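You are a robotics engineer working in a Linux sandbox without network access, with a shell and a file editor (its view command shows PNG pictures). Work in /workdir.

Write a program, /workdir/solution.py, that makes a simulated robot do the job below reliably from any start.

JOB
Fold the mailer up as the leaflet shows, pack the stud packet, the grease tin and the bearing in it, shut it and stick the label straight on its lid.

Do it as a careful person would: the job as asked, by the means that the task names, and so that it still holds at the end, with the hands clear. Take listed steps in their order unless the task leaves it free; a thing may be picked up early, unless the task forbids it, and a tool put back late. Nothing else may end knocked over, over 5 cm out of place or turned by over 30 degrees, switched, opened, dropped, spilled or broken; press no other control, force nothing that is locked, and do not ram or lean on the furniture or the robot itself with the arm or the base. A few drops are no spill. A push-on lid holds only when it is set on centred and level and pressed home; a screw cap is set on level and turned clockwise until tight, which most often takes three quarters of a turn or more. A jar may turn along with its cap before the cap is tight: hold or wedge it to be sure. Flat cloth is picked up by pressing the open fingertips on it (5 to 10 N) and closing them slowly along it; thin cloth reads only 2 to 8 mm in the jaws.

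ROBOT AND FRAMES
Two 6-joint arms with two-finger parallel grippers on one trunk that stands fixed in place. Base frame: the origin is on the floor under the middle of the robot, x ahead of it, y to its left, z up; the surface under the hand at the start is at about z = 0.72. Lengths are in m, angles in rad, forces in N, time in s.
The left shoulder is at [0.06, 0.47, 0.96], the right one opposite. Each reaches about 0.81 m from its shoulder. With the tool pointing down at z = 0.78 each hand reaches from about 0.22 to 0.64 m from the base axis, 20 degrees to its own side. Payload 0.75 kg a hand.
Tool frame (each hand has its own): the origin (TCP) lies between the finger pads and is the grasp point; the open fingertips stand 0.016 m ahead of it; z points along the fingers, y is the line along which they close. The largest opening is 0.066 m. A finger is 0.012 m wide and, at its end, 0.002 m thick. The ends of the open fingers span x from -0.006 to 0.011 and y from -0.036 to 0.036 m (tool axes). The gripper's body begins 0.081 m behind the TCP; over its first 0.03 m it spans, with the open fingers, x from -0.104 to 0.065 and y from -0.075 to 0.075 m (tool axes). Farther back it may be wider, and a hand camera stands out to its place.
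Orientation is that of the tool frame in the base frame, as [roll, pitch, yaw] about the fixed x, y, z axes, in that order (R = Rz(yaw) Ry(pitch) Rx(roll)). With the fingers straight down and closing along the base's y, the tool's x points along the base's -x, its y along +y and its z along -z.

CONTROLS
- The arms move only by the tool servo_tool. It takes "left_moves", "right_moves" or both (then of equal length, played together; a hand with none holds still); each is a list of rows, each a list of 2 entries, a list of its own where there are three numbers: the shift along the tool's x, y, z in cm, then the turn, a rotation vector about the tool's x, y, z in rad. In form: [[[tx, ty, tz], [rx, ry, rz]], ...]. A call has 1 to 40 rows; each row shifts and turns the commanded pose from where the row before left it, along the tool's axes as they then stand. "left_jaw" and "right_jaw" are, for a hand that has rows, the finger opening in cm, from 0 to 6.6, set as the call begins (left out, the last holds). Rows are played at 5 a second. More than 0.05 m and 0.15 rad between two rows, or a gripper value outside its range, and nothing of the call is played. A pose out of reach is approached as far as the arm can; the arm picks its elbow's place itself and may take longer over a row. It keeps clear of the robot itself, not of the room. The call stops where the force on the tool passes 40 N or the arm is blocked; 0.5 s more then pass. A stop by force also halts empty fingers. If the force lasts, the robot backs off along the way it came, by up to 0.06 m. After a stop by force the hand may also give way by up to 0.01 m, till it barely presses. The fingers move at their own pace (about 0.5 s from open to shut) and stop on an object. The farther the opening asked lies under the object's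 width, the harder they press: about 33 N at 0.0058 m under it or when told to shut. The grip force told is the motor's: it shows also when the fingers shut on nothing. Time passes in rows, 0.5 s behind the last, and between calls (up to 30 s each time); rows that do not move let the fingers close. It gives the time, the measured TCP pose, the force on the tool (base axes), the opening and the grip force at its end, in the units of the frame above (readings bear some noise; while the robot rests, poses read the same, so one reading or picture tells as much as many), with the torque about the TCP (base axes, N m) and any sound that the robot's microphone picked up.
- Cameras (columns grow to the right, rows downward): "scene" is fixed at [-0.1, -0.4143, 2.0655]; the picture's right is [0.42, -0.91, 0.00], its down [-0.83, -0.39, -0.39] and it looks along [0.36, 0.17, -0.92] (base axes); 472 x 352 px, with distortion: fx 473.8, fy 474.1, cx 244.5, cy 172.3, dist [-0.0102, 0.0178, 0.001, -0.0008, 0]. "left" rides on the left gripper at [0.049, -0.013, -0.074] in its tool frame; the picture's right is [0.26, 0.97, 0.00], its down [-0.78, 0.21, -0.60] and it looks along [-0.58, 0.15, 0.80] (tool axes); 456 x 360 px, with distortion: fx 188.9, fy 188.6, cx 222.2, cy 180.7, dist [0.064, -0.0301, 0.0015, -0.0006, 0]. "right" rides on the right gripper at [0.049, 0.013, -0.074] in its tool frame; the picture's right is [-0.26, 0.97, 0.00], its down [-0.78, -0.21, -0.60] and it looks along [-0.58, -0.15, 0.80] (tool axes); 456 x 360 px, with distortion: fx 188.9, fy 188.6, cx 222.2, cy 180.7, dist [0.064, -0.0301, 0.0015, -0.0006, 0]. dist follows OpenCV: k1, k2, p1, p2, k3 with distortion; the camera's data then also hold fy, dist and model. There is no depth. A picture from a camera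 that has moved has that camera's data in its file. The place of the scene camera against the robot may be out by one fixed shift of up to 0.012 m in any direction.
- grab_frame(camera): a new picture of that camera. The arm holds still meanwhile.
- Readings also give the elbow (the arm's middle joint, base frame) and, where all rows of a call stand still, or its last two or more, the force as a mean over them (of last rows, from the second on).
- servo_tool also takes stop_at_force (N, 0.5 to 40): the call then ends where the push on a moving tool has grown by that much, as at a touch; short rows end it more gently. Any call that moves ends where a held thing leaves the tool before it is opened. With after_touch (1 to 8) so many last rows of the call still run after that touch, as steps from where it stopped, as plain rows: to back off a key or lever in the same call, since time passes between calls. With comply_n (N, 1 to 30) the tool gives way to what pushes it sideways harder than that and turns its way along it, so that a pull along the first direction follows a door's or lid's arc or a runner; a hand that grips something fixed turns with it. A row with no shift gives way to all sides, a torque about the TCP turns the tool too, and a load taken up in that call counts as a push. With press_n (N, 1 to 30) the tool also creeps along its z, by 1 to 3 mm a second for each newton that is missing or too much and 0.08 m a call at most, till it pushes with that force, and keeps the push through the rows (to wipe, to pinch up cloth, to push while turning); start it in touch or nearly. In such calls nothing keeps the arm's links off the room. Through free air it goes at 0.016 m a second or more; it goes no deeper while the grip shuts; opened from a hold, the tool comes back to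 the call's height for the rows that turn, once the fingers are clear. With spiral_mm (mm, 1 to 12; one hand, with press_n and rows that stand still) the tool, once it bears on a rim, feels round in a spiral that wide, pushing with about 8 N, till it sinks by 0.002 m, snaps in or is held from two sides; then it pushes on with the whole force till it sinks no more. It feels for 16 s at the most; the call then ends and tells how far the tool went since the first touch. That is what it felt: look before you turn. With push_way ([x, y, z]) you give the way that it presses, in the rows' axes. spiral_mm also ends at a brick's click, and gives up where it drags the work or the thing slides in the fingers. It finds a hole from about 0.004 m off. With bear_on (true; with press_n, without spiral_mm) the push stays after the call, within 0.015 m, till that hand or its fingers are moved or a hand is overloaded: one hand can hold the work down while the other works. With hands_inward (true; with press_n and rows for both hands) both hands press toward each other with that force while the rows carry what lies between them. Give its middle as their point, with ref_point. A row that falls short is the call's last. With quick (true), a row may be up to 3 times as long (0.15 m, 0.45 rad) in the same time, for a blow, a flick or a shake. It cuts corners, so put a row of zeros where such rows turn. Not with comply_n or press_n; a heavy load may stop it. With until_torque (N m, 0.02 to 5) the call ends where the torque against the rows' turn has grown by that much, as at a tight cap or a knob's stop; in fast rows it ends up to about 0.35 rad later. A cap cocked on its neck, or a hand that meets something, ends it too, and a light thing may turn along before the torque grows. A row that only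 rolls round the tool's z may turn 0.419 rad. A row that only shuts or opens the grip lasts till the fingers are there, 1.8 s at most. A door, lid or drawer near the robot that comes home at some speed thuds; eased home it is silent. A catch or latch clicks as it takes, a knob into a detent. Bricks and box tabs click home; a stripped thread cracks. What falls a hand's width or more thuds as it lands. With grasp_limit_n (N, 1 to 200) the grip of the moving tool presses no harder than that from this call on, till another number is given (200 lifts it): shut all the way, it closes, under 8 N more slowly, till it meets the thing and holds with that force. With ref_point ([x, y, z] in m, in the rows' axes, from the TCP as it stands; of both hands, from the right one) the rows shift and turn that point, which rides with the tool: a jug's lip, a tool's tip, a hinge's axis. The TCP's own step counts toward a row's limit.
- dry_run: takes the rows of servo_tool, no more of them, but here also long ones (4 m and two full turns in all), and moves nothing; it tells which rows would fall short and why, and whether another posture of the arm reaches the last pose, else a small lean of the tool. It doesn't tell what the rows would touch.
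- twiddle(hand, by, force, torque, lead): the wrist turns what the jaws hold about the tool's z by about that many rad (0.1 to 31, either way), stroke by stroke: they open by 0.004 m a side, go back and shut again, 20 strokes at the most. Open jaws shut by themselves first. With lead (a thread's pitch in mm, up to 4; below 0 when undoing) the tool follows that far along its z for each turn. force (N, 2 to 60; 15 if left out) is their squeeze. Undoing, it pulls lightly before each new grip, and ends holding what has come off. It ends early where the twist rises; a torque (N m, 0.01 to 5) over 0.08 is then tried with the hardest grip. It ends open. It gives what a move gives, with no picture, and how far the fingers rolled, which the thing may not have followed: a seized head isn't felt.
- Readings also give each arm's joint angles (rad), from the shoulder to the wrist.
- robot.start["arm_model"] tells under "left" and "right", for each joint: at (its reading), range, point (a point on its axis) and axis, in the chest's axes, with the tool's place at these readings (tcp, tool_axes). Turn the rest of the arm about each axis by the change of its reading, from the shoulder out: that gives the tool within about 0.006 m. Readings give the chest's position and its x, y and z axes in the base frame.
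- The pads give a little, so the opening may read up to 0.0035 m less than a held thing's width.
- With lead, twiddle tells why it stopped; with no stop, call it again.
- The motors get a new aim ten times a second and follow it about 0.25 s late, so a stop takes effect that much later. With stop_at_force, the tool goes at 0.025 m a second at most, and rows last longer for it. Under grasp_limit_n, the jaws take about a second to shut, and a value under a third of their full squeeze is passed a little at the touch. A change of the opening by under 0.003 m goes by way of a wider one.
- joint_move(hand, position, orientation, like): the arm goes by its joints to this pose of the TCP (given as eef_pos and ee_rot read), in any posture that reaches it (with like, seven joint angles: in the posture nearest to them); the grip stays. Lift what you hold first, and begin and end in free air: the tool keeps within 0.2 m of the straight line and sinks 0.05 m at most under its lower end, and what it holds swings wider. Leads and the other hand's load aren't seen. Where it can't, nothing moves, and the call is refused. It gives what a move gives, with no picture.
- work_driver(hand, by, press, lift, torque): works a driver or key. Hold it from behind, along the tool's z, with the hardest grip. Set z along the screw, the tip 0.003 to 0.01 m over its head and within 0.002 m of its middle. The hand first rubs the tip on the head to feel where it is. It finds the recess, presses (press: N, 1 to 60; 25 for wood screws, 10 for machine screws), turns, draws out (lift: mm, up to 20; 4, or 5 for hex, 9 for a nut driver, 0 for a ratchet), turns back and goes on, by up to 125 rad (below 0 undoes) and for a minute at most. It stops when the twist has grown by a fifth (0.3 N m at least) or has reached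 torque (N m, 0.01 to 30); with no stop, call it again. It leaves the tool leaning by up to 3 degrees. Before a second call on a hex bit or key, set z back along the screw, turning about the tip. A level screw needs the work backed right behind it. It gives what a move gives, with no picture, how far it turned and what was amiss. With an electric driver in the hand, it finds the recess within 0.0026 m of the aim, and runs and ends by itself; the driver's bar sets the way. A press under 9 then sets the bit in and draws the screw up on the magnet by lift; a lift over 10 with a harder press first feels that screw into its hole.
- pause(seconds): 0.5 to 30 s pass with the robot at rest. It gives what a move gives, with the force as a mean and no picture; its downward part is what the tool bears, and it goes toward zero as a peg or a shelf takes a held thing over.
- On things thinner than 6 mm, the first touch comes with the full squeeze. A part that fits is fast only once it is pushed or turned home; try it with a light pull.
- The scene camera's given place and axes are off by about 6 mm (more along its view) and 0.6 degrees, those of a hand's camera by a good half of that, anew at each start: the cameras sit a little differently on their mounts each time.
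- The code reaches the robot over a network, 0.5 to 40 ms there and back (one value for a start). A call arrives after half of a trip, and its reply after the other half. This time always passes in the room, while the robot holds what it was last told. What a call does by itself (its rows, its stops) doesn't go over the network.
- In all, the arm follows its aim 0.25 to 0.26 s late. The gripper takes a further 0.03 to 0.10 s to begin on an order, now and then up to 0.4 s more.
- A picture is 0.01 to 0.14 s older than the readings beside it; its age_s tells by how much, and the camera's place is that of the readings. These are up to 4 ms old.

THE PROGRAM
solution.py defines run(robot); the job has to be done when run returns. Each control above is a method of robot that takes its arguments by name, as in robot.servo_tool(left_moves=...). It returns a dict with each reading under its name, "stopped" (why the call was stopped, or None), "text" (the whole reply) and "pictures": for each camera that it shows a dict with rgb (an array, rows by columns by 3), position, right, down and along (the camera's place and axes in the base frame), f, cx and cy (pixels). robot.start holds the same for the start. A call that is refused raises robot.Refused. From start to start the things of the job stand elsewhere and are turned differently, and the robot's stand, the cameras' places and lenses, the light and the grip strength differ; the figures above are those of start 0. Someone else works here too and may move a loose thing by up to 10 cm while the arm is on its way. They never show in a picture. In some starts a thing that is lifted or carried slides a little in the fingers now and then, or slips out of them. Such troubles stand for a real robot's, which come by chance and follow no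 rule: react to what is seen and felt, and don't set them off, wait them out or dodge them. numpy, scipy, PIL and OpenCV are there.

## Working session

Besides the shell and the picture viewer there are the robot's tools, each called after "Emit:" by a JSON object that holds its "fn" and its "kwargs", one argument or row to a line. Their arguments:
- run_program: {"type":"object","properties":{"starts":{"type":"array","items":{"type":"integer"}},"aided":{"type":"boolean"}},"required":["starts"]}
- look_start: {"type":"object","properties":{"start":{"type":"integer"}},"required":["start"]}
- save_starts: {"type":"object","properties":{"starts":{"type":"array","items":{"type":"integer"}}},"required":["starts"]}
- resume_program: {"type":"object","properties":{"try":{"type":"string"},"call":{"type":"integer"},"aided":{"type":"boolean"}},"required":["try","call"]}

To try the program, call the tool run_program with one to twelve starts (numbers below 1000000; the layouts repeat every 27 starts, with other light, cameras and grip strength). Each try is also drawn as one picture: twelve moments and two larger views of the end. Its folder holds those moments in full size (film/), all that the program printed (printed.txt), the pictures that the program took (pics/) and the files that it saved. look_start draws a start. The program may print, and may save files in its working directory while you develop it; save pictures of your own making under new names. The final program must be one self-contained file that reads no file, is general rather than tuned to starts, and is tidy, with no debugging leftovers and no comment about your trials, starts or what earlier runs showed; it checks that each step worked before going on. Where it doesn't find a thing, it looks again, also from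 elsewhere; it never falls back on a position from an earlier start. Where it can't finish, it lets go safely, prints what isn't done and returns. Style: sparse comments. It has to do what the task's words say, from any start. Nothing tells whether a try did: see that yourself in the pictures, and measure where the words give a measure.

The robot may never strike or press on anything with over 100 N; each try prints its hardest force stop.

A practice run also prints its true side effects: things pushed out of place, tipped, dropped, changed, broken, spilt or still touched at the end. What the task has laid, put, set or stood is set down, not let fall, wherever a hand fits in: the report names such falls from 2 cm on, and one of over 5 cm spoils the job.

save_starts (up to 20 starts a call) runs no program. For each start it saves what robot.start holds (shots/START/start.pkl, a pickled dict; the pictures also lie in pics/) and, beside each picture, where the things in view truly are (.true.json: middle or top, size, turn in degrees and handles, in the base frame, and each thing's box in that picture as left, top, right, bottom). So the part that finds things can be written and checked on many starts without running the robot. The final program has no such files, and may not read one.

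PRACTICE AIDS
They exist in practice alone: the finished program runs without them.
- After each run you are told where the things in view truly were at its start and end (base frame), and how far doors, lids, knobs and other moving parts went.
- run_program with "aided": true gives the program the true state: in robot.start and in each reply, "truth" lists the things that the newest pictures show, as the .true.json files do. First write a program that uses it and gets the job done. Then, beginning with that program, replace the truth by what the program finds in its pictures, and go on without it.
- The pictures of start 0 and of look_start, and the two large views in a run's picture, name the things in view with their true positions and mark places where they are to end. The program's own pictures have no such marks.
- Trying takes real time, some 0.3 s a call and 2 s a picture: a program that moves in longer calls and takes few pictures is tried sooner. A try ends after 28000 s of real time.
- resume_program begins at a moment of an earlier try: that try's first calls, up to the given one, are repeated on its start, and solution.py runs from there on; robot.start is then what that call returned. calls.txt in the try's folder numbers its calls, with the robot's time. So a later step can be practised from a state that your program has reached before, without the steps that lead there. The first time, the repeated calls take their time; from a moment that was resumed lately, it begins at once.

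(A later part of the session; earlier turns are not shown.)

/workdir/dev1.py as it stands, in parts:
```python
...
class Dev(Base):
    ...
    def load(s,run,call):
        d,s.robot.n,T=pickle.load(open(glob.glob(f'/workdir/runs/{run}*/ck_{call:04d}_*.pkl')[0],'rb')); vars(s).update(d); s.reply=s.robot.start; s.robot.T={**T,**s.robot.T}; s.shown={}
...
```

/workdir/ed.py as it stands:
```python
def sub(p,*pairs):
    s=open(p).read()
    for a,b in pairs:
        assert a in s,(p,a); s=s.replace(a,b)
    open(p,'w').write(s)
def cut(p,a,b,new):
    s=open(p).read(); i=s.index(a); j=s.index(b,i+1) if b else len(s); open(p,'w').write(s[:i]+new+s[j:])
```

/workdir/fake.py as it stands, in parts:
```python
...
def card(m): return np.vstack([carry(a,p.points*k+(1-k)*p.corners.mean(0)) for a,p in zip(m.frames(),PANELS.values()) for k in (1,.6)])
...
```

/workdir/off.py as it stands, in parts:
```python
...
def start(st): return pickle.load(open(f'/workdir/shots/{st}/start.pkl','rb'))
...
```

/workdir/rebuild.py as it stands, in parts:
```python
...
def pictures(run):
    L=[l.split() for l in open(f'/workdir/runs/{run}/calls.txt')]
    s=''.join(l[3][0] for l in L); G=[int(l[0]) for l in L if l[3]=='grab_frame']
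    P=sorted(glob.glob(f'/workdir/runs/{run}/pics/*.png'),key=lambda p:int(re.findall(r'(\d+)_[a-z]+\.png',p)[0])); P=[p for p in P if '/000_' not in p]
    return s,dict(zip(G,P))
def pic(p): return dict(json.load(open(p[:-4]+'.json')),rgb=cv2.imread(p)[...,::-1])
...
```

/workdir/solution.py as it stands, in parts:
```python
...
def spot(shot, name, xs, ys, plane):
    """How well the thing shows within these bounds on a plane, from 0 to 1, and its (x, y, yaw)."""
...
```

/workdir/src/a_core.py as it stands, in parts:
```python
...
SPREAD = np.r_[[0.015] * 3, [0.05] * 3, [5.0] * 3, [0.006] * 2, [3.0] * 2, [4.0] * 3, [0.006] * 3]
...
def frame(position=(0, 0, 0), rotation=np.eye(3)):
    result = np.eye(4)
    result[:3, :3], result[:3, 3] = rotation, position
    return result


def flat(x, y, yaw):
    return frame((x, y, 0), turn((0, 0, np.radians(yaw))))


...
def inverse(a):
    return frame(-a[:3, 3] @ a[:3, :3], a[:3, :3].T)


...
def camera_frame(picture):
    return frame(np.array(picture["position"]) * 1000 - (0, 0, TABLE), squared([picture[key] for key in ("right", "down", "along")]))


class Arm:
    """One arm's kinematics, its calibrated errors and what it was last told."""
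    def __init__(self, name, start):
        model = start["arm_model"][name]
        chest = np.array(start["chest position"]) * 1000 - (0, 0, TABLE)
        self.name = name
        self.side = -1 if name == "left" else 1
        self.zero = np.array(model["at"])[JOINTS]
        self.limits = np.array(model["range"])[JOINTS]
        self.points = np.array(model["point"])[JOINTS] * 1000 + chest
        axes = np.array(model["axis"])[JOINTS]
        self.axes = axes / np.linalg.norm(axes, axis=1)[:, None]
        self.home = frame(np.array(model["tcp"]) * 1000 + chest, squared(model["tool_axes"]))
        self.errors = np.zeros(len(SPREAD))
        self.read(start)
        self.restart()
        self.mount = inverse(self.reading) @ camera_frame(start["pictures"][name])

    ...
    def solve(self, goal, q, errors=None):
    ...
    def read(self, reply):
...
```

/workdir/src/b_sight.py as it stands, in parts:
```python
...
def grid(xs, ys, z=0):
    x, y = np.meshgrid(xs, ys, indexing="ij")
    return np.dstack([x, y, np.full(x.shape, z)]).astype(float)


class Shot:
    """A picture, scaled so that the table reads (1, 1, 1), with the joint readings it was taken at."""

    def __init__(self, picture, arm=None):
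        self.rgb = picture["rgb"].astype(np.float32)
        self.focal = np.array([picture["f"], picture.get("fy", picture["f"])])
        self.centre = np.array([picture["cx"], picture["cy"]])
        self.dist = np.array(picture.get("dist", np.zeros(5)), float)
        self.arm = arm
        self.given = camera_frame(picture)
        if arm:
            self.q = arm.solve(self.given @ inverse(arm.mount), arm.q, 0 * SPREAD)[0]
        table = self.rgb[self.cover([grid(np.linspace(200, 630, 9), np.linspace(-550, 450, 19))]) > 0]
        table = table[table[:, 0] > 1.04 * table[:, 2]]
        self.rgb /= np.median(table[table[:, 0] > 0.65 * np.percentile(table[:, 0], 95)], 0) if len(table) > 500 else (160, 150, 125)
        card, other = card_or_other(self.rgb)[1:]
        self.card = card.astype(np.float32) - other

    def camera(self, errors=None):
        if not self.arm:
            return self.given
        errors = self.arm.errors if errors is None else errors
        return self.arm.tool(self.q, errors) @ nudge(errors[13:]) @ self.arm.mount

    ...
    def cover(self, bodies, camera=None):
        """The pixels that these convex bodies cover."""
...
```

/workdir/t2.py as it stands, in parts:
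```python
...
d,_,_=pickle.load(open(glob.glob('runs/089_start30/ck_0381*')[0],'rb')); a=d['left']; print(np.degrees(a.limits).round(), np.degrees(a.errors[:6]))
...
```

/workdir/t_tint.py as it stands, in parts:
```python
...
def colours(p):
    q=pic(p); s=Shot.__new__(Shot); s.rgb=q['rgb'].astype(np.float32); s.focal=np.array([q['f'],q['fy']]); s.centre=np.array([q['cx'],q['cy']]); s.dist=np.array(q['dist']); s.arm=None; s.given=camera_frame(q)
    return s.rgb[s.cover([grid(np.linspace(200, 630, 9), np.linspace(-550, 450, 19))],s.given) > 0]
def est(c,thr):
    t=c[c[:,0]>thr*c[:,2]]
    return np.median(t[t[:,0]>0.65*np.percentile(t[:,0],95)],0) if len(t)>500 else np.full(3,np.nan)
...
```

View /workdir/v/inside.png

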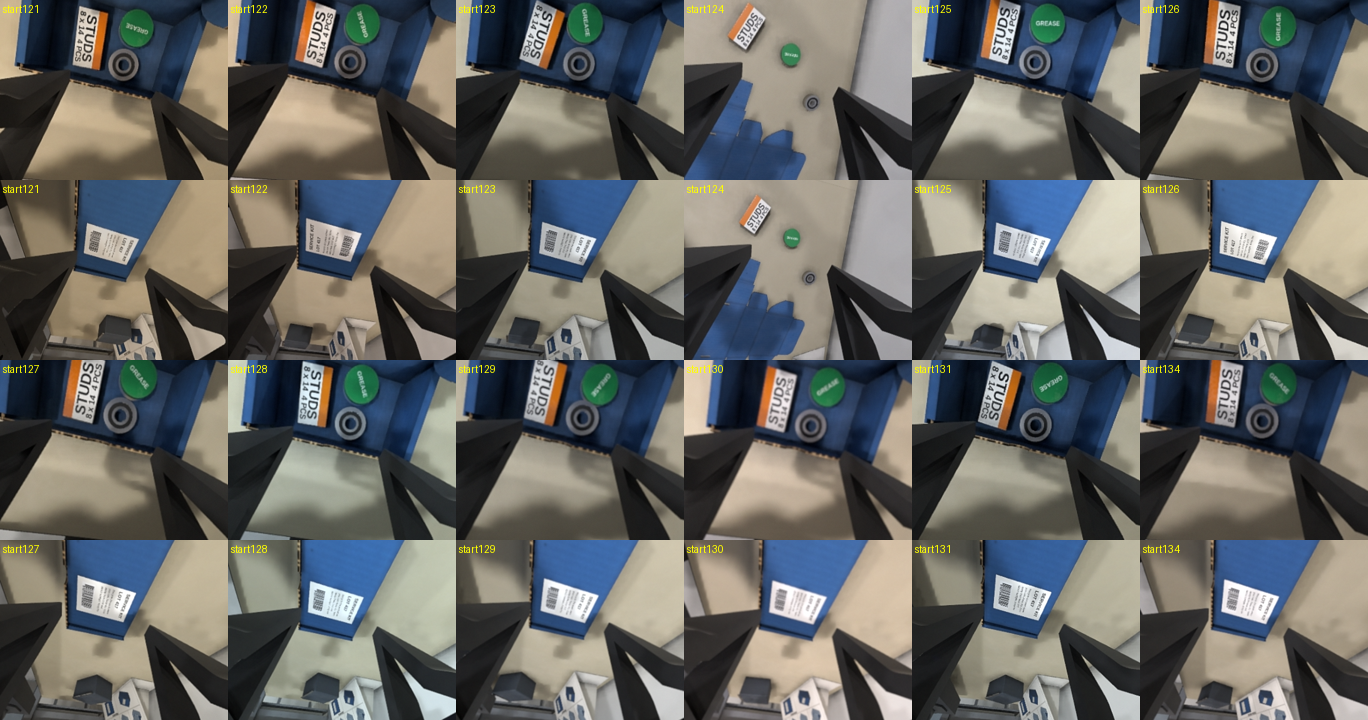

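```bash
cd /workdir && cat > t_tint2.py <<'EOF'
from t_tint import *
lit=lambda c:c[c[:,0]>0.65*np.percentile(c[:,0],95)]
def two(d):
    s,P=pictures(d[5:]); o=[]
    for n in ('left','right'):
        ps=[(k,p) for k,p in P.items() if n in p]
        if not ps: continue
        b=lit(colours(ps[0][1])); w=np.percentile(b[:,0]/(b[:,2]+.1),75)
        for k,p in ps:
            c=colours(p); old=est(c,1.04); new=est(c,.9*w)
            o.append((d[5:],n,k,w,old[0]/old[2]/w,new[0]/new[2]/w,new[0]/old[0],new[0],p))
    return o
if __name__=='__main__':
    ds=['runs/'+r for r in '119_start124 119_start128 119_start121 119_start125 117_start102 087_start36 095_start69 096_start79 100_start103 119_start130 119_start127 119_start122'.split()]
    cv2.setNumThreads(1)
    r=sum(Pool(2).map(two,ds),[]); A=np.array([x[3:8] for x in r]); print(len(r),np.isnan(A).sum(0))
    print(np.round(np.nanpercentile(A,[0,.2,1,50,99,99.8,100],0),3).tolist())
    for x in r:
        if '124' not in x[0] and not (abs(x[4]-x[5])<.025 and abs(x[6]-1)<.06) or not abs(x[5]-.99)<.05: print(*x[:3],np.round(x[3:8],2).astype(float).round(2).tolist(),x[8][-14:])
EOF
time python3 t_tint2.py; sed -n 180,194p runs/119_start122/calls.txt | tr '\n' ';'; echo; sed -n 325,350p runs/119_start128/calls.txt | tr '\n' ';'
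```

```text
1522 [0 8 0 8 0]
[[0.999, 0.922, 0.95, 0.767, 121.0], [0.999, 0.943, 0.959, 0.94, 133.042], [1.095, 0.962, 0.969, 0.978, 145.21], [1.283, 0.989, 0.992, 1.0, 184.5], [1.617, 1.007, 1.008, 1.014, 249.79], [1.617, 1.046, 1.021, 1.028, 254.0], [1.617, 1.589, 1.034, 2.077, 255.0]]
119_start128 right 35 [1.26, 0.97, 1.0, 0.99, 196.0] /040_right.png
119_start121 left 471 [1.43, 0.99, 1.02, 0.96, 182.0] s/519_left.png
117_start102 left 415 [1.34, 0.95, 0.99, 1.03, 149.0] s/462_left.png
117_start102 left 435 [1.34, 0.95, 0.98, 1.02, 162.0] s/483_left.png
117_start102 left 455 [1.34, 0.95, 0.98, 1.03, 160.0] s/504_left.png
117_start102 left 549 [1.34, 0.95, 0.98, 1.02, 177.0] s/601_left.png
117_start102 right 38 [1.45, 0.98, 1.0, 0.94, 172.0] /044_right.png
087_start36 left 411 [1.28, 0.96, 0.99, 1.01, 155.0] s/458_left.png
095_start69 left 18 [1.62, 0.97, 0.99, 0.99, 230.0] s/021_left.png
095_start69 left 22 [1.62, 0.94, 0.98, 0.98, 216.0] s/025_left.png
095_start69 left 176 [1.62, 0.92, 0.98, 1.0, 254.0] s/204_left.png
095_start69 left 498 [1.62, 0.97, 0.97, 0.92, 233.0] s/547_left.png
095_start69 left 519 [1.62, 0.93, 0.99, 0.97, 247.0] s/569_left.png
095_start69 right 38 [1.26, 0.97, 1.0, 0.95, 176.0] /044_right.png
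096_start79 left 18 [1.36, 0.98, 1.01, 0.99, 152.0] s/021_left.png
119_start122 right 93 [1.23, 0.94, 1.0, 0.97, 167.0] /110_right.png
180 288.0 s servo_tool;181 288.8 s servo_tool;182 290.0 s servo_tool;183 291.5 s servo_tool;184 292.2 s servo_tool;185 297.8 s servo_tool;186 298.5 s servo_tool;187 299.2 s servo_tool;188 300.8 s servo_tool;189 302.3 s servo_tool;190 303.1 s joint_move;191 304.6 s servo_tool;192 306.0 s servo_tool;193 306.8 s joint_move;194 310.5 s servo_tool;
325 605.7 s servo_tool;326 608.2 s servo_tool;327 609.5 s servo_tool;328 611.2 s servo_tool;329 613.4 s servo_tool;330 614.3 s servo_tool;331 614.3 s grab_frame;332 614.3 s grab_frame;333 618.5 s servo_tool;334 619.2 s servo_tool;335 619.9 s servo_tool;336 620.7 s servo_tool;337 621.8 s servo_tool;338 623.1 s servo_tool;339 623.9 s servo_tool;340 624.8 s servo_tool;341 627.8 s servo_tool;342 629.1 s servo_tool;343 629.8 s servo_tool;344 631.3 s servo_tool;345 632.9 s servo_tool;346 633.6 s joint_move;347 635.2 s servo_tool;348 636.6 s servo_tool;349 637.4 s joint_move;350 641.5 s servo_tool;real	0m15.531s
user	0m21.744s
sys	0m0.930s
```

```bash
cd /workdir && cat src/e_pack.py; cat build.sh; cat fake.py
```

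```text
from d_fold import *

WIDTHS = {"stud packet": 36, "grease tin": 45, "bearing": 42}
THING_VIEWS = [(270, 70, 205), (430, 70, 205), (430, 250, 205), (270, 250, 205), (480, 380, 190), (350, 160, 190), (250, 350, 190),
               (430, -100, 205), (270, -100, 205), (235, 160, 190), (235, 10, 190), (480, 160, 170), (520, 300, 160), (520, 410, 160), (350, 300, 170)]
PARKING = [(582, y) for y in range(192, 401, 8)]
RELAYS = {"left": [(x, y) for x in (470, 400) for y in (270, 200)], "right": [(x, y) for x in (330, 400) for y in (10, 80)]}
# Where each thing is set down in the mailer, in the left hand's axes, and the v at which it passes the rim.
BERTHS = {"stud packet": (30, -2, -11), "grease tin": (-23, -2, -20), "bearing": (-20, -23, -20)}
UPRIGHT = (0, 8, 270)


def bounds(x, y):
    """Points on the wall and on the part of the table that is someone else's; both lie beyond a thing at x, y."""
    wall, end, line = max(WALL_X, x + 28), max(480, y + 28), max(350, y + 50 if x < 520 else 0)
    blocks = ([wall], range(-300, 481, 15), 400), (range(500, 650, 15), [end], 260), (range(200, 490, 12), np.arange(line, 440, 12), 60)
    return np.vstack([grid(xs, ys, z).reshape(-1, 3) for xs, ys, top in blocks for z in range(15, top, 20)])


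def footprint(name):
    if name == "stud packet":
        return grid(np.linspace(-35, 35, 11), np.linspace(-18, 18, 6), 14).reshape(-1, 3)
    return np.array([(*(radius * heading(angle)), 14) for radius in (8, 15, 22) for angle in range(0, 360, 15)])


class Packer(Folder):
    def neighbours(self, name):
        return np.vstack([carry(flat(*self.things[other]), footprint(other)) for other in WIDTHS if other != name])

    def obstacles(self, name):
        card = np.vstack([carry(a, panel.points) for a, panel in zip(self.mailer.frames(), PANELS.values())])
        return np.vstack([STAND, bounds(*self.things[name][:2]), card[card[:, 2] > 10], self.neighbours(name)])

    def stances(self, arm, point, leans, obstacles, z=5, opening=66):
        """Poses of the hand round a point on the table, each with the cost of its being cramped and its lean."""
        away = bearing(point - arm.points[1, :2])
        for spin in away + np.arange(-140, 141, 10):
            for lean in leans:
                pose = full((*point, z, *(lean * heading(spin)), spin))
                if arm.overreach(pose) < 0:
                    room = min(clearance(backed(pose, by), obstacles, opening) for by in (0, 40))
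                    if room > 0:
                        yield 4 * max(12 - room, 0), lean, pose

    def feasible(self, arm, path, obstacles, opening=66):
        try:
            rows = self.plan({arm: poses(path)}, 30)[arm][2:]
        except Failed:
            return False
        return all(q[4] > 0.19 and q[1] < arm.limits[1, 1] - 0.035 and clearance(pose, obstacles, opening) > 0 for pose, q in rows)

    def choose_grasp(self, name, leans, arms):
        x, y, yaw = self.things[name]
        obstacles, options = self.obstacles(name), []
        for arm in arms:
            for cost, lean, pose in self.stances(arm, (x, y), leans, obstacles):
                askew = abs(wrap(pose[5] - yaw, 180)) * (name == "stud packet")
                if askew < 28:
                    options.append((cost + askew + abs(lean - leans[0]) + ((pose[5] - arm.aim[5]) / 35) ** 2 + 80 * (arm is self.right), arm, lean, pose))
        for _, arm, lean, pose in sorted(options, key=lambda option: option[0]):
            if self.feasible(arm, self.route(arm, backed(pose, 90)) + [pose], obstacles):
                return arm, lean, pose
        return None

    def rake(self, name):
        """Draw a thing that can't be grasped toward the open table under the shut fingertips."""
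        place = self.things[name]
        way = unit((400, 0.7 * place[1] - 30) - place[:2])
        point, obstacles = place[:2] + 8 * way, self.obstacles(name)
        options = [(cost + lean, arm, pose, easing) for arm in self.arms for easing in (0.3, 0.2, 0)
                   for cost, lean, pose in self.stances(arm, point, range(0, 60, 4), obstacles, 16, 0)]
        for _, arm, pose, easing in sorted(options, key=lambda option: option[0]):
            end = shifted(pose, *(65 * way), 0, *(-easing * pose[3:5]))
            if self.feasible(arm, self.route(arm, raised(end, 60)) + [raised(pose, 15), pose, end], obstacles, 0):
                self.travel(arm, raised(end, 60))
                self.glance(arm)
                if np.abs(self.things[name] - place)[:2].max() < 5:
                    self.grip(arm, 0)
                    self.move({arm: [raised(pose, 15), pose, pushing(pose, 0, 0, -8), pushing(end, *(3 * way), -8), end, raised(end, 60)]}, 6)
                    self.things[name] = place + (*(65 * way), 0)
                return
        raise Failed(f"the {name} can't be reached")

    def holding(self, arm, name):
        return -8 < arm.opening - WIDTHS[name] < 4

    def close_in(self, arm, name, grasp, wary):
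        """Bring the open fingers down round a thing, looking on the way. Tells whether it has stayed in its place."""
        self.travel(arm, backed(grasp, 90))
        for distance in (24, 0, 0) if np.hypot(*grasp[3:5]) < 33 else (24, 0):
            before = self.things[name]
            lost = name not in self.glance(arm) and wary
            grasp = np.r_[self.things[name][:2], grasp[2:]]
            if lost or np.abs(wrap(self.things[name] - before)).max() > 9 or not self.feasible(arm, grasp, STAND):
                self.move({arm: backed(arm.aim, max(85 - arm.aim[2], 0))}, 15)
                if lost:
                    self.find_things(name)
                return False
            self.move({arm: backed(grasp, distance)}, 15)
        return True

    def pick(self, name, leans, arms):
        """Grasp a thing. Tells the hand and its lean."""
        for attempt in range(10):
            choice = self.choose_grasp(name, leans, arms)
            if not choice:
                self.rake(name)
                continue
            arm, lean, grasp = choice
            if self.close_in(arm, name, grasp, wary=attempt < 7):
                self.grip(arm, 0)
                if not self.holding(arm, name):
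                    raise Failed(f"the {name} isn't in the fingers")
                return arm, lean
        raise Failed(f"the {name} isn't where it was seen")

    def bear(self, arm, name, path):
        """Carry a thing along a path. On trouble go back the same way, down to where it was taken up if it is still held."""
        path = [arm.aim] + path
        try:
            self.move({arm: path[1:]}, 17)
            if not self.holding(arm, name):
                raise Failed(f"the {name} has slipped out")
        except Failed:
            reached = np.argmin([np.linalg.norm((pose - arm.aim)[:3]) for pose in path])
            self.move({arm: path[not self.holding(arm, name):max(reached, 2)][::-1]}, 17)
            raise

    def find_things(self, *names):
        self.survey(names, THING_VIEWS, (STAND_X, WALL_X + 40), (-300, 520))

    def glance(self, arm):
        shot, = self.shoot(arm)
        return [name for name in WIDTHS if self.notice_again(shot, name)]

    def strays(self):
        """The things that lie in the way, those nearest to the parking spots first."""
        names = [name for name in WIDTHS if self.things[name][0] < 570 or self.things[name][1] < max(self.least_y() + 155, 185)]
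        return sorted(names, key=lambda name: np.linalg.norm(PARKING - self.things[name][:2], axis=1).min())

    def park(self, name):
        arm, lean = self.pick(name, (0, -15, -30, 12, 22, 30, 38, 45), self.arms)
        obstacles, start, options = self.obstacles(name), raised(arm.aim, 25), []
        for spot in PARKING + RELAYS[arm.name]:
            for cost, _, pose in self.stances(arm, spot, [lean], obstacles):
                cost += abs(pose[5] - start[5]) / 15 + max(lean - abs(pose[5] + 20) / 2, 0) - spot[1] * (spot in PARKING)
                if cdist(carry(flat(*pose[[0, 1, 5]]), footprint(name)), self.neighbours(name)).min() > 9:
                    options.append((cost + abs(wrap(pose[5] - 30, 180)) / 3 * (name == "stud packet"), pose))
        for _, pose in sorted(options, key=lambda option: option[0]):
            gate = np.minimum(pose[:2], (520, 270))
            path = [start, np.r_[gate, raised(pose, 25)[2:]], raised(pose, 25), raised(pose, 1)]
            away = [backed(pose, 90), (gate[0], pose[1], 125, 0, 0, pose[5])]
            if self.feasible(arm, path + away, obstacles):
                self.bear(arm, name, path)
                self.grip(arm, 66)
                self.things[name] = pose[[0, 1, 5]]
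                self.move({arm: away})
                if name not in self.glance(arm):
                    self.find_things(name)
                return
        raise Failed(f"there is no room to put the {name} aside")

    def clear_table(self):
        self.find_things(*WIDTHS)
        for _ in range(12):
            if not self.strays():
                return
            try:
                self.park(self.strays()[0])
            except Failed:
                self.recover()
                self.find_things(*WIDTHS)
        raise Failed("there is no room to fold the mailer")

    def berth(self, name):
        """Where a thing lies in the mailer, in the left hand's axes, or None if it lies outside."""
        u, v = relative(self.mailer.place, self.things[name][:2])[:2]
        return (-u, v) if abs(u) < 80 and abs(v) < 50 else None

    def put_in(self, name):
        """Set a thing down in the mailer, clear of the others and of where the wings and the tuck will come down."""
        def way_in(u, v):
            return [(170, -42, 90, 0, 28, 270), (u, -42, 90, 0, 28, 270), (u, entry - 3, 88, 0, 30, 270), (u, entry, 52, 0, 28, 270),
                    (u, min(v, entry + 4), 32, 0, 18, 270), (u, v, 10, *UPRIGHT)]

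        left, (u, v, entry) = self.left, BERTHS[name]
        self.retire(self.right)
        if self.berth(name):
            self.go(left, way_in(*np.clip(self.berth(name), (-36, -24), (36, 6))), 16, WIDTHS[name] + 14)
            self.grip(left, 0)
            self.go(left, [(u, v, 14, *UPRIGHT), (u, v, 10, *UPRIGHT)], 8)
        else:
            self.pick(name, (-8, 0, -15, 8), [left])
            lifted = raised(left.aim, 25)
            clear = np.r_[max(lifted[0] - 30, 340), min(lifted[1], self.mailer.place[1] + 230), lifted[2:]]
            way = [(225, 60, 30, 0, 0, 250), (190, -30, 30, *UPRIGHT)] + way_in(u, v)
            self.bear(left, name, [lifted, clear] + [placed(self.mailer.place, mirrored(pose)) for pose in way])
            self.wait(0.5)
        if name == "bearing":
            v = -19
            self.go(left, (u, v, 12, *UPRIGHT))
        self.grip(left, WIDTHS[name] + 6)
        if name == "grease tin":
            self.go(left, [(u, v, 28, *UPRIGHT), (u, -32, 28, *UPRIGHT)], 10)
            self.go(left, [(u, -32, 10, *UPRIGHT), (u, 11, 10, 0, 16, 270), (u, -10, 12, *UPRIGHT)], 8, 24)
        self.go(left, [(u, min(v, -5), 24, *UPRIGHT)] + way_in(u, v)[-2:0:-1], 15)

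    def packed(self, name):
        left = self.left
        self.go(left, [(np.clip(-relative(self.mailer.place, left.aim)[0], 0, 200), -50, 110, 0, 25, 270), (0, -50, 110, 0, 25, 270)], jaw=66)
        shot, = self.shoot(left)
        self.go(left, (170, -50, 140, 0, 20, 270))
        self.look()
        score, place = spot(shot, name, (-66, 66), (-36, 36), flat(*self.mailer.place) @ frame(19 * Z))
        if score > 0.65:
            self.things[name] = placed(self.mailer.place, (*place[:2], 0, 0, 0, place[2]))[[0, 1, 5]]
        else:
            self.find_things(name)
        if not self.berth(name):
            return False
        u, v = self.berth(name)
        return {"stud packet": u > 20 and v > -9, "grease tin": u < -12 and v > 18, "bearing": v > -27}[name]

    def pack(self):
        for name in WIDTHS:
            self.attempt(f"the {name} isn't packed", lambda: self.put_in(name), lambda: self.packed(name), 6)
#!/bin/bash
cd /workdir && python3 - <<'P'
import glob,re
parts=[re.sub(r'^from \w_\w+ import \*\n| *self.peek\(.*\n','',open(f).read()).strip('\n') for f in sorted(glob.glob('src/[a-z]_*.py'))]
open('solution.py','w').write('\n\n\n'.join(parts)+'\n')
P
wc -l solution.py
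"""ideal robot for dry runs: reach, joint rates, room clearance, swept volume"""
import sys; sys.path.insert(0,'/workdir')
from dev1 import *
import off,lay
ROOMP=np.vstack([grid([STAND_X],np.arange(-600,601,10),z).reshape(-1,3) for z in (53,73,93,113)])
WALLP=np.vstack([grid([655],np.arange(-600,601,20),z).reshape(-1,3) for z in range(0,300,20)])
NEIGH=np.vstack([grid(range(375,465,6),range(313,500,6),z).reshape(-1,3) for z in (10,25,40)]+[grid((387,393,399,437,443,449),range(330,500,6),z).reshape(-1,3) for z in (50,66)]+[grid(range(180,290,10),range(373,500,10),z).reshape(-1,3) for z in (10,30,52)]+[grid(range(295,372,10),range(387,500,10),22).reshape(-1,3)]
  +[[(568-72*(1-z/287),y,z) for y in range(450,600,10) for z in range(5,288,10)]])
LEAF=np.vstack([carry(flat(*p),[(u,-72*(1-z/287),z) for u in range(-210,211,15) for z in range(10,288,15)]) for p in ((564,-476,-80),(520,-549,-88))])
import e_pack; e_pack.spot=lambda *a:(1,np.zeros(3))
def upper(pose,pts):
    local=carry(inverse(pose_frame(pose)),pts)[:,None].repeat(4,1); local[...,1]=np.abs(local[...,1]); H=HAND
    return np.maximum(H[:,0]-local,local-H[:,1]).max(-1).min()
def card(m): return np.vstack([carry(a,p.points*k+(1-k)*p.corners.mean(0)) for a,p in zip(m.frames(),PANELS.values()) for k in (1,.6)])
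HP=np.vstack([np.array(list(product(*[np.linspace(a,b,5) for a,b in zip(*box)])))*(1,s,1) for box in [*HAND,np.array([(-12,0,-97),(25,20,-40)]),np.array([(-5,0,-40),(8,5,0)])] for s in (1,-1)])
class Fake(Base):
    def __init__(s,st):
        class R: start=off.start(st); Refused=KeyError
        super().__init__(R); s.T=lay.truth(st); s.rows=0; s.trace=[]; s.n=0; s.pics=0; s.notes=[]
    def call(s,control,**k):
        s.n+=1; s.clicks+=1; s.rows+=2.5+max(len(k.get(h+'_moves',[])) for h in ('left','right'))+5*k.get('seconds',0)
        for a in s.arms:
            a.q=a.aim_q
            if a.name+'_jaw' in k: a.opening={5:59.5,0:38}.get(k[a.name+'_jaw'],10*k[a.name+'_jaw'])
        s.reply={'stopped':None,'text':''}; return s.reply
    def move(s,paths,pace=30,jaws=None,**k):
        who='/'.join(x.name for x in traceback.extract_stack()[1:-1] if x.name not in ('go','work','both','achieve','step','<lambda>','grip','shoot','attempt','in_place','fold'))
        for a,j in (jaws or {}).items(): a.jaw=j
        if paths:
            try: pl=s.plan({a:poses(p) for a,p in paths.items()},pace)
            except Failed as e: print('FAIL',who,e); raise
            for a,rows in pl.items():
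                q0=a.aim_q
                C=card(s.mailer); o=s.other(a)
                for i,(p,q) in enumerate(rows): s.trace.append((who,a.name,p,q,np.abs(q-q0).max(),getattr(a,'jaw',66),upper(p,C),clearance(p,carry(pose_frame(pl[o][i][0] if o in pl else o.aim),HP),getattr(a,'jaw',66)))); q0=q
        return super().move(paths,pace,jaws,**k)
    def shoot(s,*a): s.pics+=len(a); return [None]
    def look(s,*h,**k):
        m=s.mailer; m.hunt=m.gauge=lambda *a:None; m.fit=lambda *a:1
        m.folds.update({n:10 for n in h if not m.folds[n]}); m.lifted=lambda n:m.folds[n]>0
        return super().look(*h,**k)
    def calibrate(s,place,lift):
        for v in VIEWS: s.both(raised(v,lift),place=place)
        if lift: s.mailer.place=lay.xy(s.T['mailer'])
    def notice(s,shot,name,xs,ys):
        if name not in s.things: s.things[name]=lay.xy(s.T[name])
        return True
    def measure_label(s): s.travel(s.right, placed(s.things['label'], (0, -10, 150, 0, 0, 90))); return 75
    def peek(s,*a): pass
    def admits(s,a,p): return True
    def label_grasp(s,h):
        r=super().label_grasp(h); s.notes.append('L'+f(r)); return r
    def label_on(s,p): return np.zeros(3)
    def recover(s): traceback.print_exc(limit=0); raise SystemExit
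    def packed(s,n): super().packed(n); return True
    def pick(s,n,l,a): r=super().pick(n,l,a); s.notes.append(n[:2]+r[0].name[0]+f((r[1],r[0].aim[5]))); return r
    def park(s,n): super().park(n); s.notes.append('>'+f(s.things[n][1:]))
    def report(s):
        W={}
        for who,h,p,q,d,j,c,o in s.trace: W.setdefault((who,h),[]).append((clearance(p,STAND,j),clearance(p,WALLP,j),clearance(p,NEIGH,j),np.degrees(q[4]),175-np.degrees(np.abs(q[[3,5]]).max()),-np.degrees(d),np.degrees(q[2]),c,o,clearance(p,LEAF,j),70-np.degrees(q[1])))
        for k,v in W.items():
            m=np.min(v,0)
            if (m<(4,5,0,13,12,-30,20,6,10,10,5)).any(): print(k,f(m))
        print('time',s.rows/5,'calls',s.n,'pics',s.pics)
```

```bash
cd /workdir && cat > /tmp/e.py <<'EOF'
import sys; sys.path.insert(0,'/workdir')
from ed import sub
sub('src/b_sight.py',
('''class Shot:
''','''def table_colour(colours, usual):
    """The table's colour among these: it is bright, and warmer than paper and card."""
    def bright(colours):
        return colours[colours[:, 0] > 0.65 * np.percentile(colours[:, 0], 95)]

    red, _, blue = bright(colours).T if usual is None else usual
    table = colours[colours[:, 0] > 0.905 * np.percentile(red / (blue + 0.1), 75) * colours[:, 2]]
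    return np.median(bright(table), 0) if usual is None or len(table) > 500 else usual


class Shot:
'''),
('def __init__(self, picture, arm=None):','def __init__(self, picture, arm):'),
('''        self.given = camera_frame(picture)
        if arm:
            self.q = arm.solve(self.given @ inverse(arm.mount), arm.q, 0 * SPREAD)[0]
        table = self.rgb[self.cover([grid(np.linspace(200, 630, 9), np.linspace(-550, 450, 19))]) > 0]
        table = table[table[:, 0] > 1.04 * table[:, 2]]
        self.rgb /= np.median(table[table[:, 0] > 0.65 * np.percentile(table[:, 0], 95)], 0) if len(table) > 500 else (160, 150, 125)
''','''        self.q = arm.solve(camera_frame(picture) @ inverse(arm.mount), arm.q, 0 * SPREAD)[0]
        table = table_colour(self.rgb[self.cover([grid(np.linspace(200, 630, 9), np.linspace(-550, 450, 19))]) > 0], arm.table_colour)
        if arm.table_colour is None:
            arm.table_colour = table
        self.rgb /= table
'''),
('''        if not self.arm:
            return self.given
''',''))
sub('src/a_core.py',('''        self.errors = np.zeros(len(SPREAD))
''','''        self.errors = np.zeros(len(SPREAD))
        self.table_colour = None
'''))
EOF
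python3 /tmp/e.py && ./build.sh && python3 t_lab.py && python3 - <<'EOF'
import re,ast
t=open('/workdir/solution.py').read()
names=set()
for n in ast.walk(ast.parse(t)):
    if isinstance(n,(ast.FunctionDef,ast.ClassDef)): names.add(n.name)
    if isinstance(n,ast.Name) and isinstance(n.ctx,ast.Store): names.add(n.id)
    if isinstance(n,ast.Attribute) and isinstance(n.ctx,ast.Store) and len(re.findall(r'\.'+n.attr+r'\b',t))<2: print('attr',n.attr)
print([n for n in names if len(re.findall(r'\b'+n+r'\b',t))<2])
print([l for l in t.split('\n') if '#' in l or 'print(' in l or 'open(' in l or 'truth' in l or '.given' in l])
EOF
```

```text
1792 solution.py
[ 297.1 -125.2 -110.4]
(np.float32(0.8417174), array([ 366., -494.,  -84.]))
 norm [139. 145. 138.] label [1.3200000524520874, 1.3799999952316284, 1.590000033378601] feeder [0.38999998569488525, 0.44999998807907104, 0.5799999833106995]
(np.float32(0.85502577), array([ 364.5, -494. ,  -84. ]))
 norm [149. 155. 149.] label [1.3200000524520874, 1.3799999952316284, 1.5700000524520874] feeder [0.4000000059604645, 0.44999998807907104, 0.5799999833106995]
(np.float32(0.8001596), array([ 366., -493.,  -84.]))
 norm [159. 166. 160.] label [1.100000023841858, 1.1399999856948853, 1.2999999523162842] feeder [0.2800000011920929, 0.3199999928474426, 0.4000000059604645]
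(np.float32(0.79972446), array([ 364.5, -492.5,  -84. ]))
 norm [176. 182. 177.] label [1.2000000476837158, 1.2599999904632568, 1.3899999856948853] feeder [0.3499999940395355, 0.4000000059604645, 0.5]
(np.float32(0.85125905), array([ 364.5, -494. ,  -84. ]))
 norm [144. 150. 143.] label [1.340000033378601, 1.399999976158142, 1.6100000143051147] feeder [0.4000000059604645, 0.46000000834465027, 0.5899999737739563]
attr force
['run']
["# Spread of an arm's errors: joint zeros, base shift and tilt, link lengths, camera shift and turn.", '# Boxes round one half of the hand, from its fingertips: rail, camera, bracket and wrist.', "# How each thing looks from above: a feature, where it shows and where it doesn't.", "# Where each thing is set down in the mailer, in the left hand's axes, and the v at which it passes the rim.", 'def footprint(name):', '        return np.vstack([carry(flat(*self.things[other]), footprint(other)) for other in WIDTHS if other != name])', '                if cdist(carry(flat(*pose[[0, 1, 5]]), footprint(name)), self.neighbours(name)).min() > 9:', '        print(f"Not done: {\', \'.join(steps)} ({reason}).")']
```

```bash
cd /workdir && sed -i '/self.force = np.array(reply/d' src/a_core.py && ./build.sh && cp solution.py old/solution_120.py && cat > t_reg.py <<'EOF'
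import sys,glob,pickle; sys.path.insert(0,'old')
import solution_118 as A, solution_120 as B
from rebuild import pictures,pic,np,cv2
from multiprocessing import Pool
st=pickle.load(open('shots/124/start.pkl','rb'))
def one(d):
    s,P=pictures(d[5:]); o=[]
    for M in (A,B):
        arms={n:M.Arm(n,st) for n in ('left','right')}
        def shot(p):
            q=pic(p); c=M.camera_frame(q); M.Shot.camera=lambda s,e=None:c
            return M.Shot(q,arms['left' if 'left' in p else 'right'])
        ps=list(P.values()); shot(ps[0]); shot(ps[1])
        r=[M.spot(shot(ps[16]),'label',(177,490),(-650,-200),M.frame(75*M.Z))]
        sh=shot([p for p in ps[16:] if 'left' in p][0])
        r+=[M.spot(sh,n,(177,690),(-180,320),M.frame(17*M.Z)) for n in M.WIDTHS]
        r+=[M.spot(shot([p for p in ps if 'right' in p][-1]),'label',(177,490),(-650,-250),M.frame(75*M.Z))]
        r+=[M.spot(shot(ps[-1]),'peeled label',(-50,50),(-50,50),M.flat(347,30,-90)@M.frame(62*M.Z))]
        o.append(r)
    return d[5:]+' '+' '.join(f'{a[0]:.2f}>{b[0]:.2f}({np.abs(a[1]-b[1]).max():.0f})' for a,b in zip(*o))
if __name__=='__main__':
    cv2.setNumThreads(1)
    for l in Pool(2).map(one,glob.glob('runs/119_*')+['runs/'+r for r in '117_start102 087_start36 095_start69 096_start79 117_start106 096_start88'.split()]): print(l)
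EOF
time timeout 200 python3 t_reg.py
```

```text
1791 solution.py
multiprocessing.pool.RemoteTraceback: 
"""
Traceback (most recent call last):
  File "/workdir/t_reg.py", line 15, in one
    sh=shot([p for p in ps[16:] if 'left' in p][0])
            ~~~~~~~~~~~~~~~~~~~~~~~~~~~~~~~~~~~^^^
IndexError: list index out of range
"""

The above exception was the direct cause of the following exception:

Traceback (most recent call last):
  File "/workdir/t_reg.py", line 23, in <module>
    for l in Pool(2).map(one,glob.glob('runs/119_*')+['runs/'+r for r in '117_start102 087_start36 095_start69 096_start79 117_start106 096_start88'.split()]): print(l)
             ~~~~~~~~~~~^^^^^^^^^^^^^^^^^^^^^^^^^^^^^^^^^^^^^^^^^^^^^^^^^^^^^^^^^^^^^^^^^^^^^^^^^^^^^^^^^^^^^^^^^^^^^^^^^^^^^^^^^^^^^^^^^^^^^^^^^^^^^^^^^^^^^^
IndexError: list index out of range

real	1m2.719s
user	1m51.622s
sys	0m1.300s
```

```bash
cd /workdir && sed -i "s#Pool(2).map(one,glob.glob('runs/119_\*')#Pool(2).imap(one,[d for d in glob.glob('runs/119_*') if '124' not in d]#" t_reg.py && time timeout 150 python3 -u t_reg.py
```

```text
119_start126 0.84>0.84(0) 0.87>0.87(0) 0.00>0.00(0) 0.93>0.93(0) 0.84>0.84(0) 0.79>0.79(0)
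119_start129 0.84>0.84(2) 0.88>0.88(0) 0.70>0.70(0) 0.36>0.36(0) 0.83>0.84(0) 0.94>0.94(0)
119_start127 0.84>0.84(0) 0.91>0.91(0) 0.00>0.00(0) 0.98>0.98(0) 0.84>0.84(0) 0.84>0.84(0)
119_start130 0.84>0.84(0) 0.83>0.83(0) 0.97>0.97(0) 0.99>0.99(0) 0.84>0.84(0) 0.94>0.94(0)
119_start121 0.82>0.82(0) 0.91>0.91(0) 0.86>0.86(0) 0.95>0.95(0) 0.83>0.83(0) 0.94>0.94(0)
119_start125 0.77>0.77(0) 0.90>0.90(0) 1.00>1.00(0) 0.51>0.51(0) 0.85>0.85(0) 0.96>0.96(0)
119_start134 0.84>0.84(0) 0.83>0.84(4) 0.98>0.98(0) 0.99>0.99(0) 0.84>0.84(0) 0.78>0.78(0)
119_start122 0.83>0.83(0) 0.89>0.89(0) 0.86>0.88(0) 0.97>0.97(0) 0.84>0.85(0) 0.95>0.95(0)
119_start128 0.83>0.83(0) 0.64>0.64(0) 0.91>0.91(0) 0.29>0.29(0) 0.84>0.84(0) 0.90>0.90(0)
119_start123 0.84>0.84(0) 0.91>0.92(0) 0.94>0.93(0) 0.93>0.93(0) 0.85>0.85(0) 0.95>0.95(0)
119_start131 0.85>0.85(0) 0.90>0.90(0) 0.88>0.88(0) 0.91>0.91(0) 0.85>0.85(0) 0.93>0.93(0)
117_start102 0.84>0.84(0) 0.86>0.86(0) 0.65>0.65(0) 0.41>0.41(0) 0.82>0.83(0) 0.93>0.93(0)
087_start36 0.73>0.74(0) 0.81>0.81(0) 0.95>0.95(0) 0.68>0.68(0) 0.82>0.83(0) 0.94>0.94(0)
095_start69 0.83>0.83(2) 0.95>0.95(0) 0.89>0.89(0) 0.93>0.93(0) 0.83>0.83(2) 0.94>0.94(0)
096_start79 0.85>0.85(0) 0.94>0.94(0) 0.96>0.96(0) 0.44>0.44(0) 0.83>0.83(0) 0.90>0.90(0)
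117_start106 0.83>0.83(0) 0.93>0.93(0) 0.98>0.98(0) 0.41>0.41(0) 0.82>0.82(2) 0.90>0.90(6)
096_start88 0.65>0.65(6) 0.53>0.53(0) 0.93>0.93(0) 0.97>0.97(0) 0.84>0.84(0) 0.90>0.90(0)
real	0m53.832s
user	1m39.384s
sys	0m1.177s
```

Emit:
{"fn": "run_program", "kwargs": {
  "starts": [124,132,135,136,137,138,140,142,143,144,147]
}}

```text
start 124: the program ran to its end; ended at 1231 s after 670 calls; force stops 0; side effects: none; picture: runs/121_start124/film.png
truly, at the start (base frame, m): mailer middle [0.296, -0.129, 0.721], turned -111.0 degrees; stud packet middle [0.407, 0.161, 0.728], turned 57.0 degrees; mailer inside top [0.3, -0.131, 0.723], turned -111.0 degrees; grease tin middle [0.496, 0.121, 0.728], turned 176.0 degrees; bearing middle [0.561, 0.008, 0.728], turned 85.0 degrees; label middle [0.362, -0.501, 0.795], turned -84.0 degrees; mailer right back ear middle [0.333, -0.259, 0.721], turned to 0.0 degrees (shut 90.0, open 0.0); mailer right lid wing middle [0.412, -0.28, 0.721], turned to 0.0 degrees (shut 90.0, open 0.0); mailer right outer wall middle [0.254, -0.24, 0.721], turned to -0.0 degrees (shut 90.0, open 0.0); mailer right wall top middle [0.241, -0.272, 0.721], turned to -0.0 degrees (shut 90.0, open 0.0); mailer right inner wall middle [0.23, -0.303, 0.721], turned to -0.0 degrees (shut 90.0, open 0.0); mailer back wall middle [0.373, -0.159, 0.721], turned to -0.0 degrees (shut 90.0, open 0.0); mailer lid middle [0.448, -0.188, 0.721], turned to -0.0 degrees (shut 90.0, open 0.0); label feeder middle [0.407, -0.496, 0.757], turned -84.0 degrees; mailer left inner wall middle [0.363, 0.044, 0.721], turned to -0.0 degrees (shut 90.0, open 0.0); mailer tuck flap middle [0.519, -0.215, 0.721], turned to -0.0 degrees (shut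 90.0, open 0.0)
truly, at the end (base frame, m): label middle [0.351, 0.021, 0.782], turned -80.0 degrees; mailer right wall top middle [0.36, -0.042, 0.783], turned to 87.3 degrees (shut 90.0, open 0.0); mailer left wall top middle [0.331, 0.125, 0.783], turned to 86.1 degrees (shut 90.0, open 0.0); mailer right outer wall middle [0.361, -0.046, 0.752], turned to 89.5 degrees (shut 90.0, open 0.0); mailer right lid wing middle [0.36, -0.033, 0.758], turned to 94.3 degrees (shut 90.0, open 0.0); mailer right inner wall middle [0.359, -0.039, 0.753], turned to 92.0 degrees (shut 90.0, open 0.0); mailer left outer wall middle [0.331, 0.129, 0.752], turned to 89.6 degrees (shut 90.0, open 0.0); mailer left lid wing middle [0.334, 0.116, 0.758], turned to 94.5 degrees (shut 90.0, open 0.0); mailer left inner wall middle [0.332, 0.122, 0.753], turned to 93.2 degrees (shut 90.0, open 0.0); mailer lid middle [0.346, 0.042, 0.78], turned to 91.4 degrees (shut 90.0, open 0.0); mailer back wall middle [0.396, 0.05, 0.752], turned to 91.2 degrees (shut 90.0, open 0.0); mailer tuck flap middle [0.297, 0.033, 0.751], turned to 88.1 degrees (shut 90.0, open 0.0); mailer front wall middle [0.294, 0.033, 0.752], turned to 88.8 degrees (shut 90.0, open 0.0); spacer bush middle [0.358, 0.5, 0.731], turned -90.0 degrees; staking punch middle [0.443, 0.528, 0.757], turned -90.0 degrees; punch plate middle [0.258, 0.51, 0.746], turned -90.0 degrees
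truly, parts that move: mailer right back ear turns from 90 (shut) to 0 (open) degrees: 0 at the start, -5.1 to 159.7 on the way, 89.5 at the end; mailer right lid wing turns from 90 (shut) to 0 (open) degrees: 0 at the start, -6.2 to 172 on the way, 94.3 at the end; mailer right outer wall turns from 90 (shut) to 0 (open) degrees: -0 at the start, -3.6 to 90.5 on the way, 89.5 at the end; mailer right wall top turns from 90 (shut) to 0 (open) degrees: -0 at the start, -0.7 to 98.2 on the way, 87.3 at the end; mailer right inner wall turns from 90 (shut) to 0 (open) degrees: -0 at the start, -0 to 109.3 on the way, 92 at the end; mailer back wall turns from 90 (shut) to 0 (open) degrees: -0 at the start, -0.1 to 91.3 on the way, 91.2 at the end; mailer lid turns from 90 (shut) to 0 (open) degrees: -0 at the start, -3.1 to 91.4 on the way, 91.4 at the end; mailer left inner wall turns from 90 (shut) to 0 (open) degrees: -0 at the start, -0 to 110.8 on the way, 93.2 at the end

start 132: the program ran to its end; ended at 1299 s after 747 calls; force stops 0; side effects: none; picture: runs/121_start132/film.png
truly, at the start (base frame, m): mailer middle [0.319, -0.187, 0.721], turned -89.0 degrees; stud packet middle [0.252, 0.126, 0.728], turned -154.0 degrees; mailer inside top [0.323, -0.187, 0.723], turned -89.0 degrees; grease tin middle [0.348, 0.083, 0.728], turned 125.0 degrees; bearing middle [0.57, 0.077, 0.728], turned 94.0 degrees; label middle [0.221, -0.482, 0.795], turned -93.0 degrees; mailer left inner wall middle [0.316, -0.001, 0.721], turned to -0.0 degrees (shut 90.0, open 0.0); mailer left wall top middle [0.317, -0.034, 0.721], turned to -0.0 degrees (shut 90.0, open 0.0); mailer left outer wall middle [0.317, -0.068, 0.721], turned to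 -0.0 degrees (shut 90.0, open 0.0); mailer left back ear middle [0.398, -0.078, 0.721], turned to 0.0 degrees (shut 90.0, open 0.0); label feeder middle [0.266, -0.485, 0.757], turned -93.0 degrees; mailer right inner wall middle [0.321, -0.372, 0.721], turned to -0.0 degrees (shut 90.0, open 0.0); leaflet middle [0.52, -0.549, 0.863], turned -88.0 degrees; mailer right wall top middle [0.321, -0.34, 0.721], turned to -0.0 degrees (shut 90.0, open 0.0); mailer left front ear middle [0.237, -0.08, 0.721], turned to -0.0 degrees (shut 90.0, open 0.0); mailer right outer wall middle [0.32, -0.306, 0.721], turned to -0.0 degrees (shut 90.0, open 0.0)
truly, at the end (base frame, m): mailer middle [0.347, 0.053, 0.721], turned -82.0 degrees; label middle [0.352, 0.033, 0.782], turned -83.0 degrees; mailer right wall top middle [0.358, -0.032, 0.782], turned to 94.8 degrees (shut 90.0, open 0.0); mailer left wall top middle [0.336, 0.137, 0.783], turned to 87.8 degrees (shut 90.0, open 0.0); mailer right outer wall middle [0.359, -0.035, 0.752], turned to 89.6 degrees (shut 90.0, open 0.0); mailer right lid wing middle [0.358, -0.022, 0.758], turned to 93.3 degrees (shut 90.0, open 0.0); mailer right inner wall middle [0.358, -0.028, 0.752], turned to 84.5 degrees (shut 90.0, open 0.0); mailer left outer wall middle [0.335, 0.141, 0.752], turned to 89.5 degrees (shut 90.0, open 0.0); mailer left lid wing middle [0.338, 0.128, 0.758], turned to 93.2 degrees (shut 90.0, open 0.0); mailer left inner wall middle [0.336, 0.134, 0.753], turned to 91.5 degrees (shut 90.0, open 0.0); mailer lid middle [0.347, 0.053, 0.78], turned to 91.5 degrees (shut 90.0, open 0.0); mailer back wall middle [0.398, 0.06, 0.752], turned to 91.1 degrees (shut 90.0, open 0.0); mailer tuck flap middle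 [0.299, 0.046, 0.751], turned to 88.1 degrees (shut 90.0, open 0.0); mailer front wall middle [0.296, 0.046, 0.752], turned to 89.1 degrees (shut 90.0, open 0.0); spacer bush middle [0.358, 0.45, 0.731], turned -90.0 degrees; punch plate middle [0.258, 0.46, 0.746], turned -90.0 degrees
truly, parts that move: mailer left inner wall turns from 90 (shut) to 0 (open) degrees: -0 at the start, -0 to 112.3 on the way, 91.5 at the end; mailer left wall top turns from 90 (shut) to 0 (open) degrees: -0 at the start, -1.2 to 91.4 on the way, 87.8 at the end; mailer left outer wall turns from 90 (shut) to 0 (open) degrees: -0 at the start, -0.1 to 90.6 on the way, 89.5 at the end; mailer left back ear turns from 90 (shut) to 0 (open) degrees: 0 at the start, -4.5 to 162 on the way, 89.5 at the end; mailer right inner wall turns from 90 (shut) to 0 (open) degrees: -0 at the start, -0 to 104.5 on the way, 84.5 at the end; mailer right wall top turns from 90 (shut) to 0 (open) degrees: -0 at the start, -1 to 98.1 on the way, 94.8 at the end; mailer left front ear turns from 90 (shut) to 0 (open) degrees: -0 at the start, -8.4 to 172 on the way, 89.4 at the end; mailer right outer wall turns from 90 (shut) to 0 (open) degrees: -0 at the start, -3 to 90.5 on the way, 89.6 at the end

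start 135: the program ran to its end; ended at 1348 s after 721 calls; force stops 0; side effects: none; picture: runs/121_start135/film.png
truly, at the start (base frame, m): mailer middle [0.301, -0.114, 0.721], turned -81.0 degrees; stud packet middle [0.33, 0.173, 0.728], turned -118.0 degrees; mailer inside top [0.305, -0.114, 0.723], turned -81.0 degrees; grease tin middle [0.597, 0.024, 0.728], turned -102.0 degrees; bearing middle [0.418, 0.061, 0.728], turned 3.0 degrees; label middle [0.34, -0.428, 0.795], turned -114.0 degrees; mailer right back ear middle [0.398, -0.207, 0.721], turned to 0.0 degrees (shut 90.0, open 0.0); mailer left lid wing middle [0.445, 0.01, 0.721], turned to 0.0 degrees (shut 90.0, open 0.0); mailer right wall top middle [0.326, -0.265, 0.721], turned to -0.0 degrees (shut 90.0, open 0.0); mailer right inner wall middle [0.332, -0.298, 0.721], turned to -0.0 degrees (shut 90.0, open 0.0); mailer left back ear middle [0.363, 0.005, 0.721], turned to 0.0 degrees (shut 90.0, open 0.0); mailer right outer wall middle [0.321, -0.232, 0.721], turned to -0.0 degrees (shut 90.0, open 0.0); mailer right lid wing middle [0.478, -0.186, 0.721], turned to 0.0 degrees (shut 90.0, open 0.0); label feeder middle [0.381, -0.447, 0.757], turned -114.0 degrees; mailer left wall top middle [0.276, 0.036, 0.721], turned to -0.0 degrees (shut 90.0, open 0.0); mailer left inner wall middle [0.27, 0.069, 0.721], turned to -0.0 degrees (shut 90.0, open 0.0)
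truly, at the end (base frame, m): mailer middle [0.345, 0.061, 0.721], turned -87.0 degrees; label middle [0.349, 0.039, 0.782], turned -87.0 degrees; mailer right wall top middle [0.35, -0.024, 0.783], turned to 89.0 degrees (shut 90.0, open 0.0); mailer left wall top middle [0.341, 0.146, 0.783], turned to 88.9 degrees (shut 90.0, open 0.0); mailer right outer wall middle [0.35, -0.028, 0.752], turned to 89.5 degrees (shut 90.0, open 0.0); mailer left outer wall middle [0.341, 0.149, 0.752], turned to 89.5 degrees (shut 90.0, open 0.0); mailer left lid wing middle [0.343, 0.136, 0.758], turned to 95.0 degrees (shut 90.0, open 0.0); mailer right lid wing middle [0.351, -0.014, 0.758], turned to 94.7 degrees (shut 90.0, open 0.0); mailer right inner wall middle [0.35, -0.021, 0.753], turned to 90.4 degrees (shut 90.0, open 0.0); mailer left inner wall middle [0.341, 0.142, 0.753], turned to 90.4 degrees (shut 90.0, open 0.0); mailer lid middle [0.346, 0.061, 0.78], turned to 91.5 degrees (shut 90.0, open 0.0); mailer back wall middle [0.396, 0.063, 0.752], turned to 91.1 degrees (shut 90.0, open 0.0); mailer tuck flap middle [0.297, 0.058, 0.751], turned to 88.0 degrees (shut 90.0, open 0.0); mailer front wall middle [0.293, 0.058, 0.752], turned to 88.7 degrees (shut 90.0, open 0.0); spacer bush middle [0.358, 0.5, 0.731], turned -90.0 degrees; punch plate middle [0.258, 0.51, 0.746], turned -90.0 degrees
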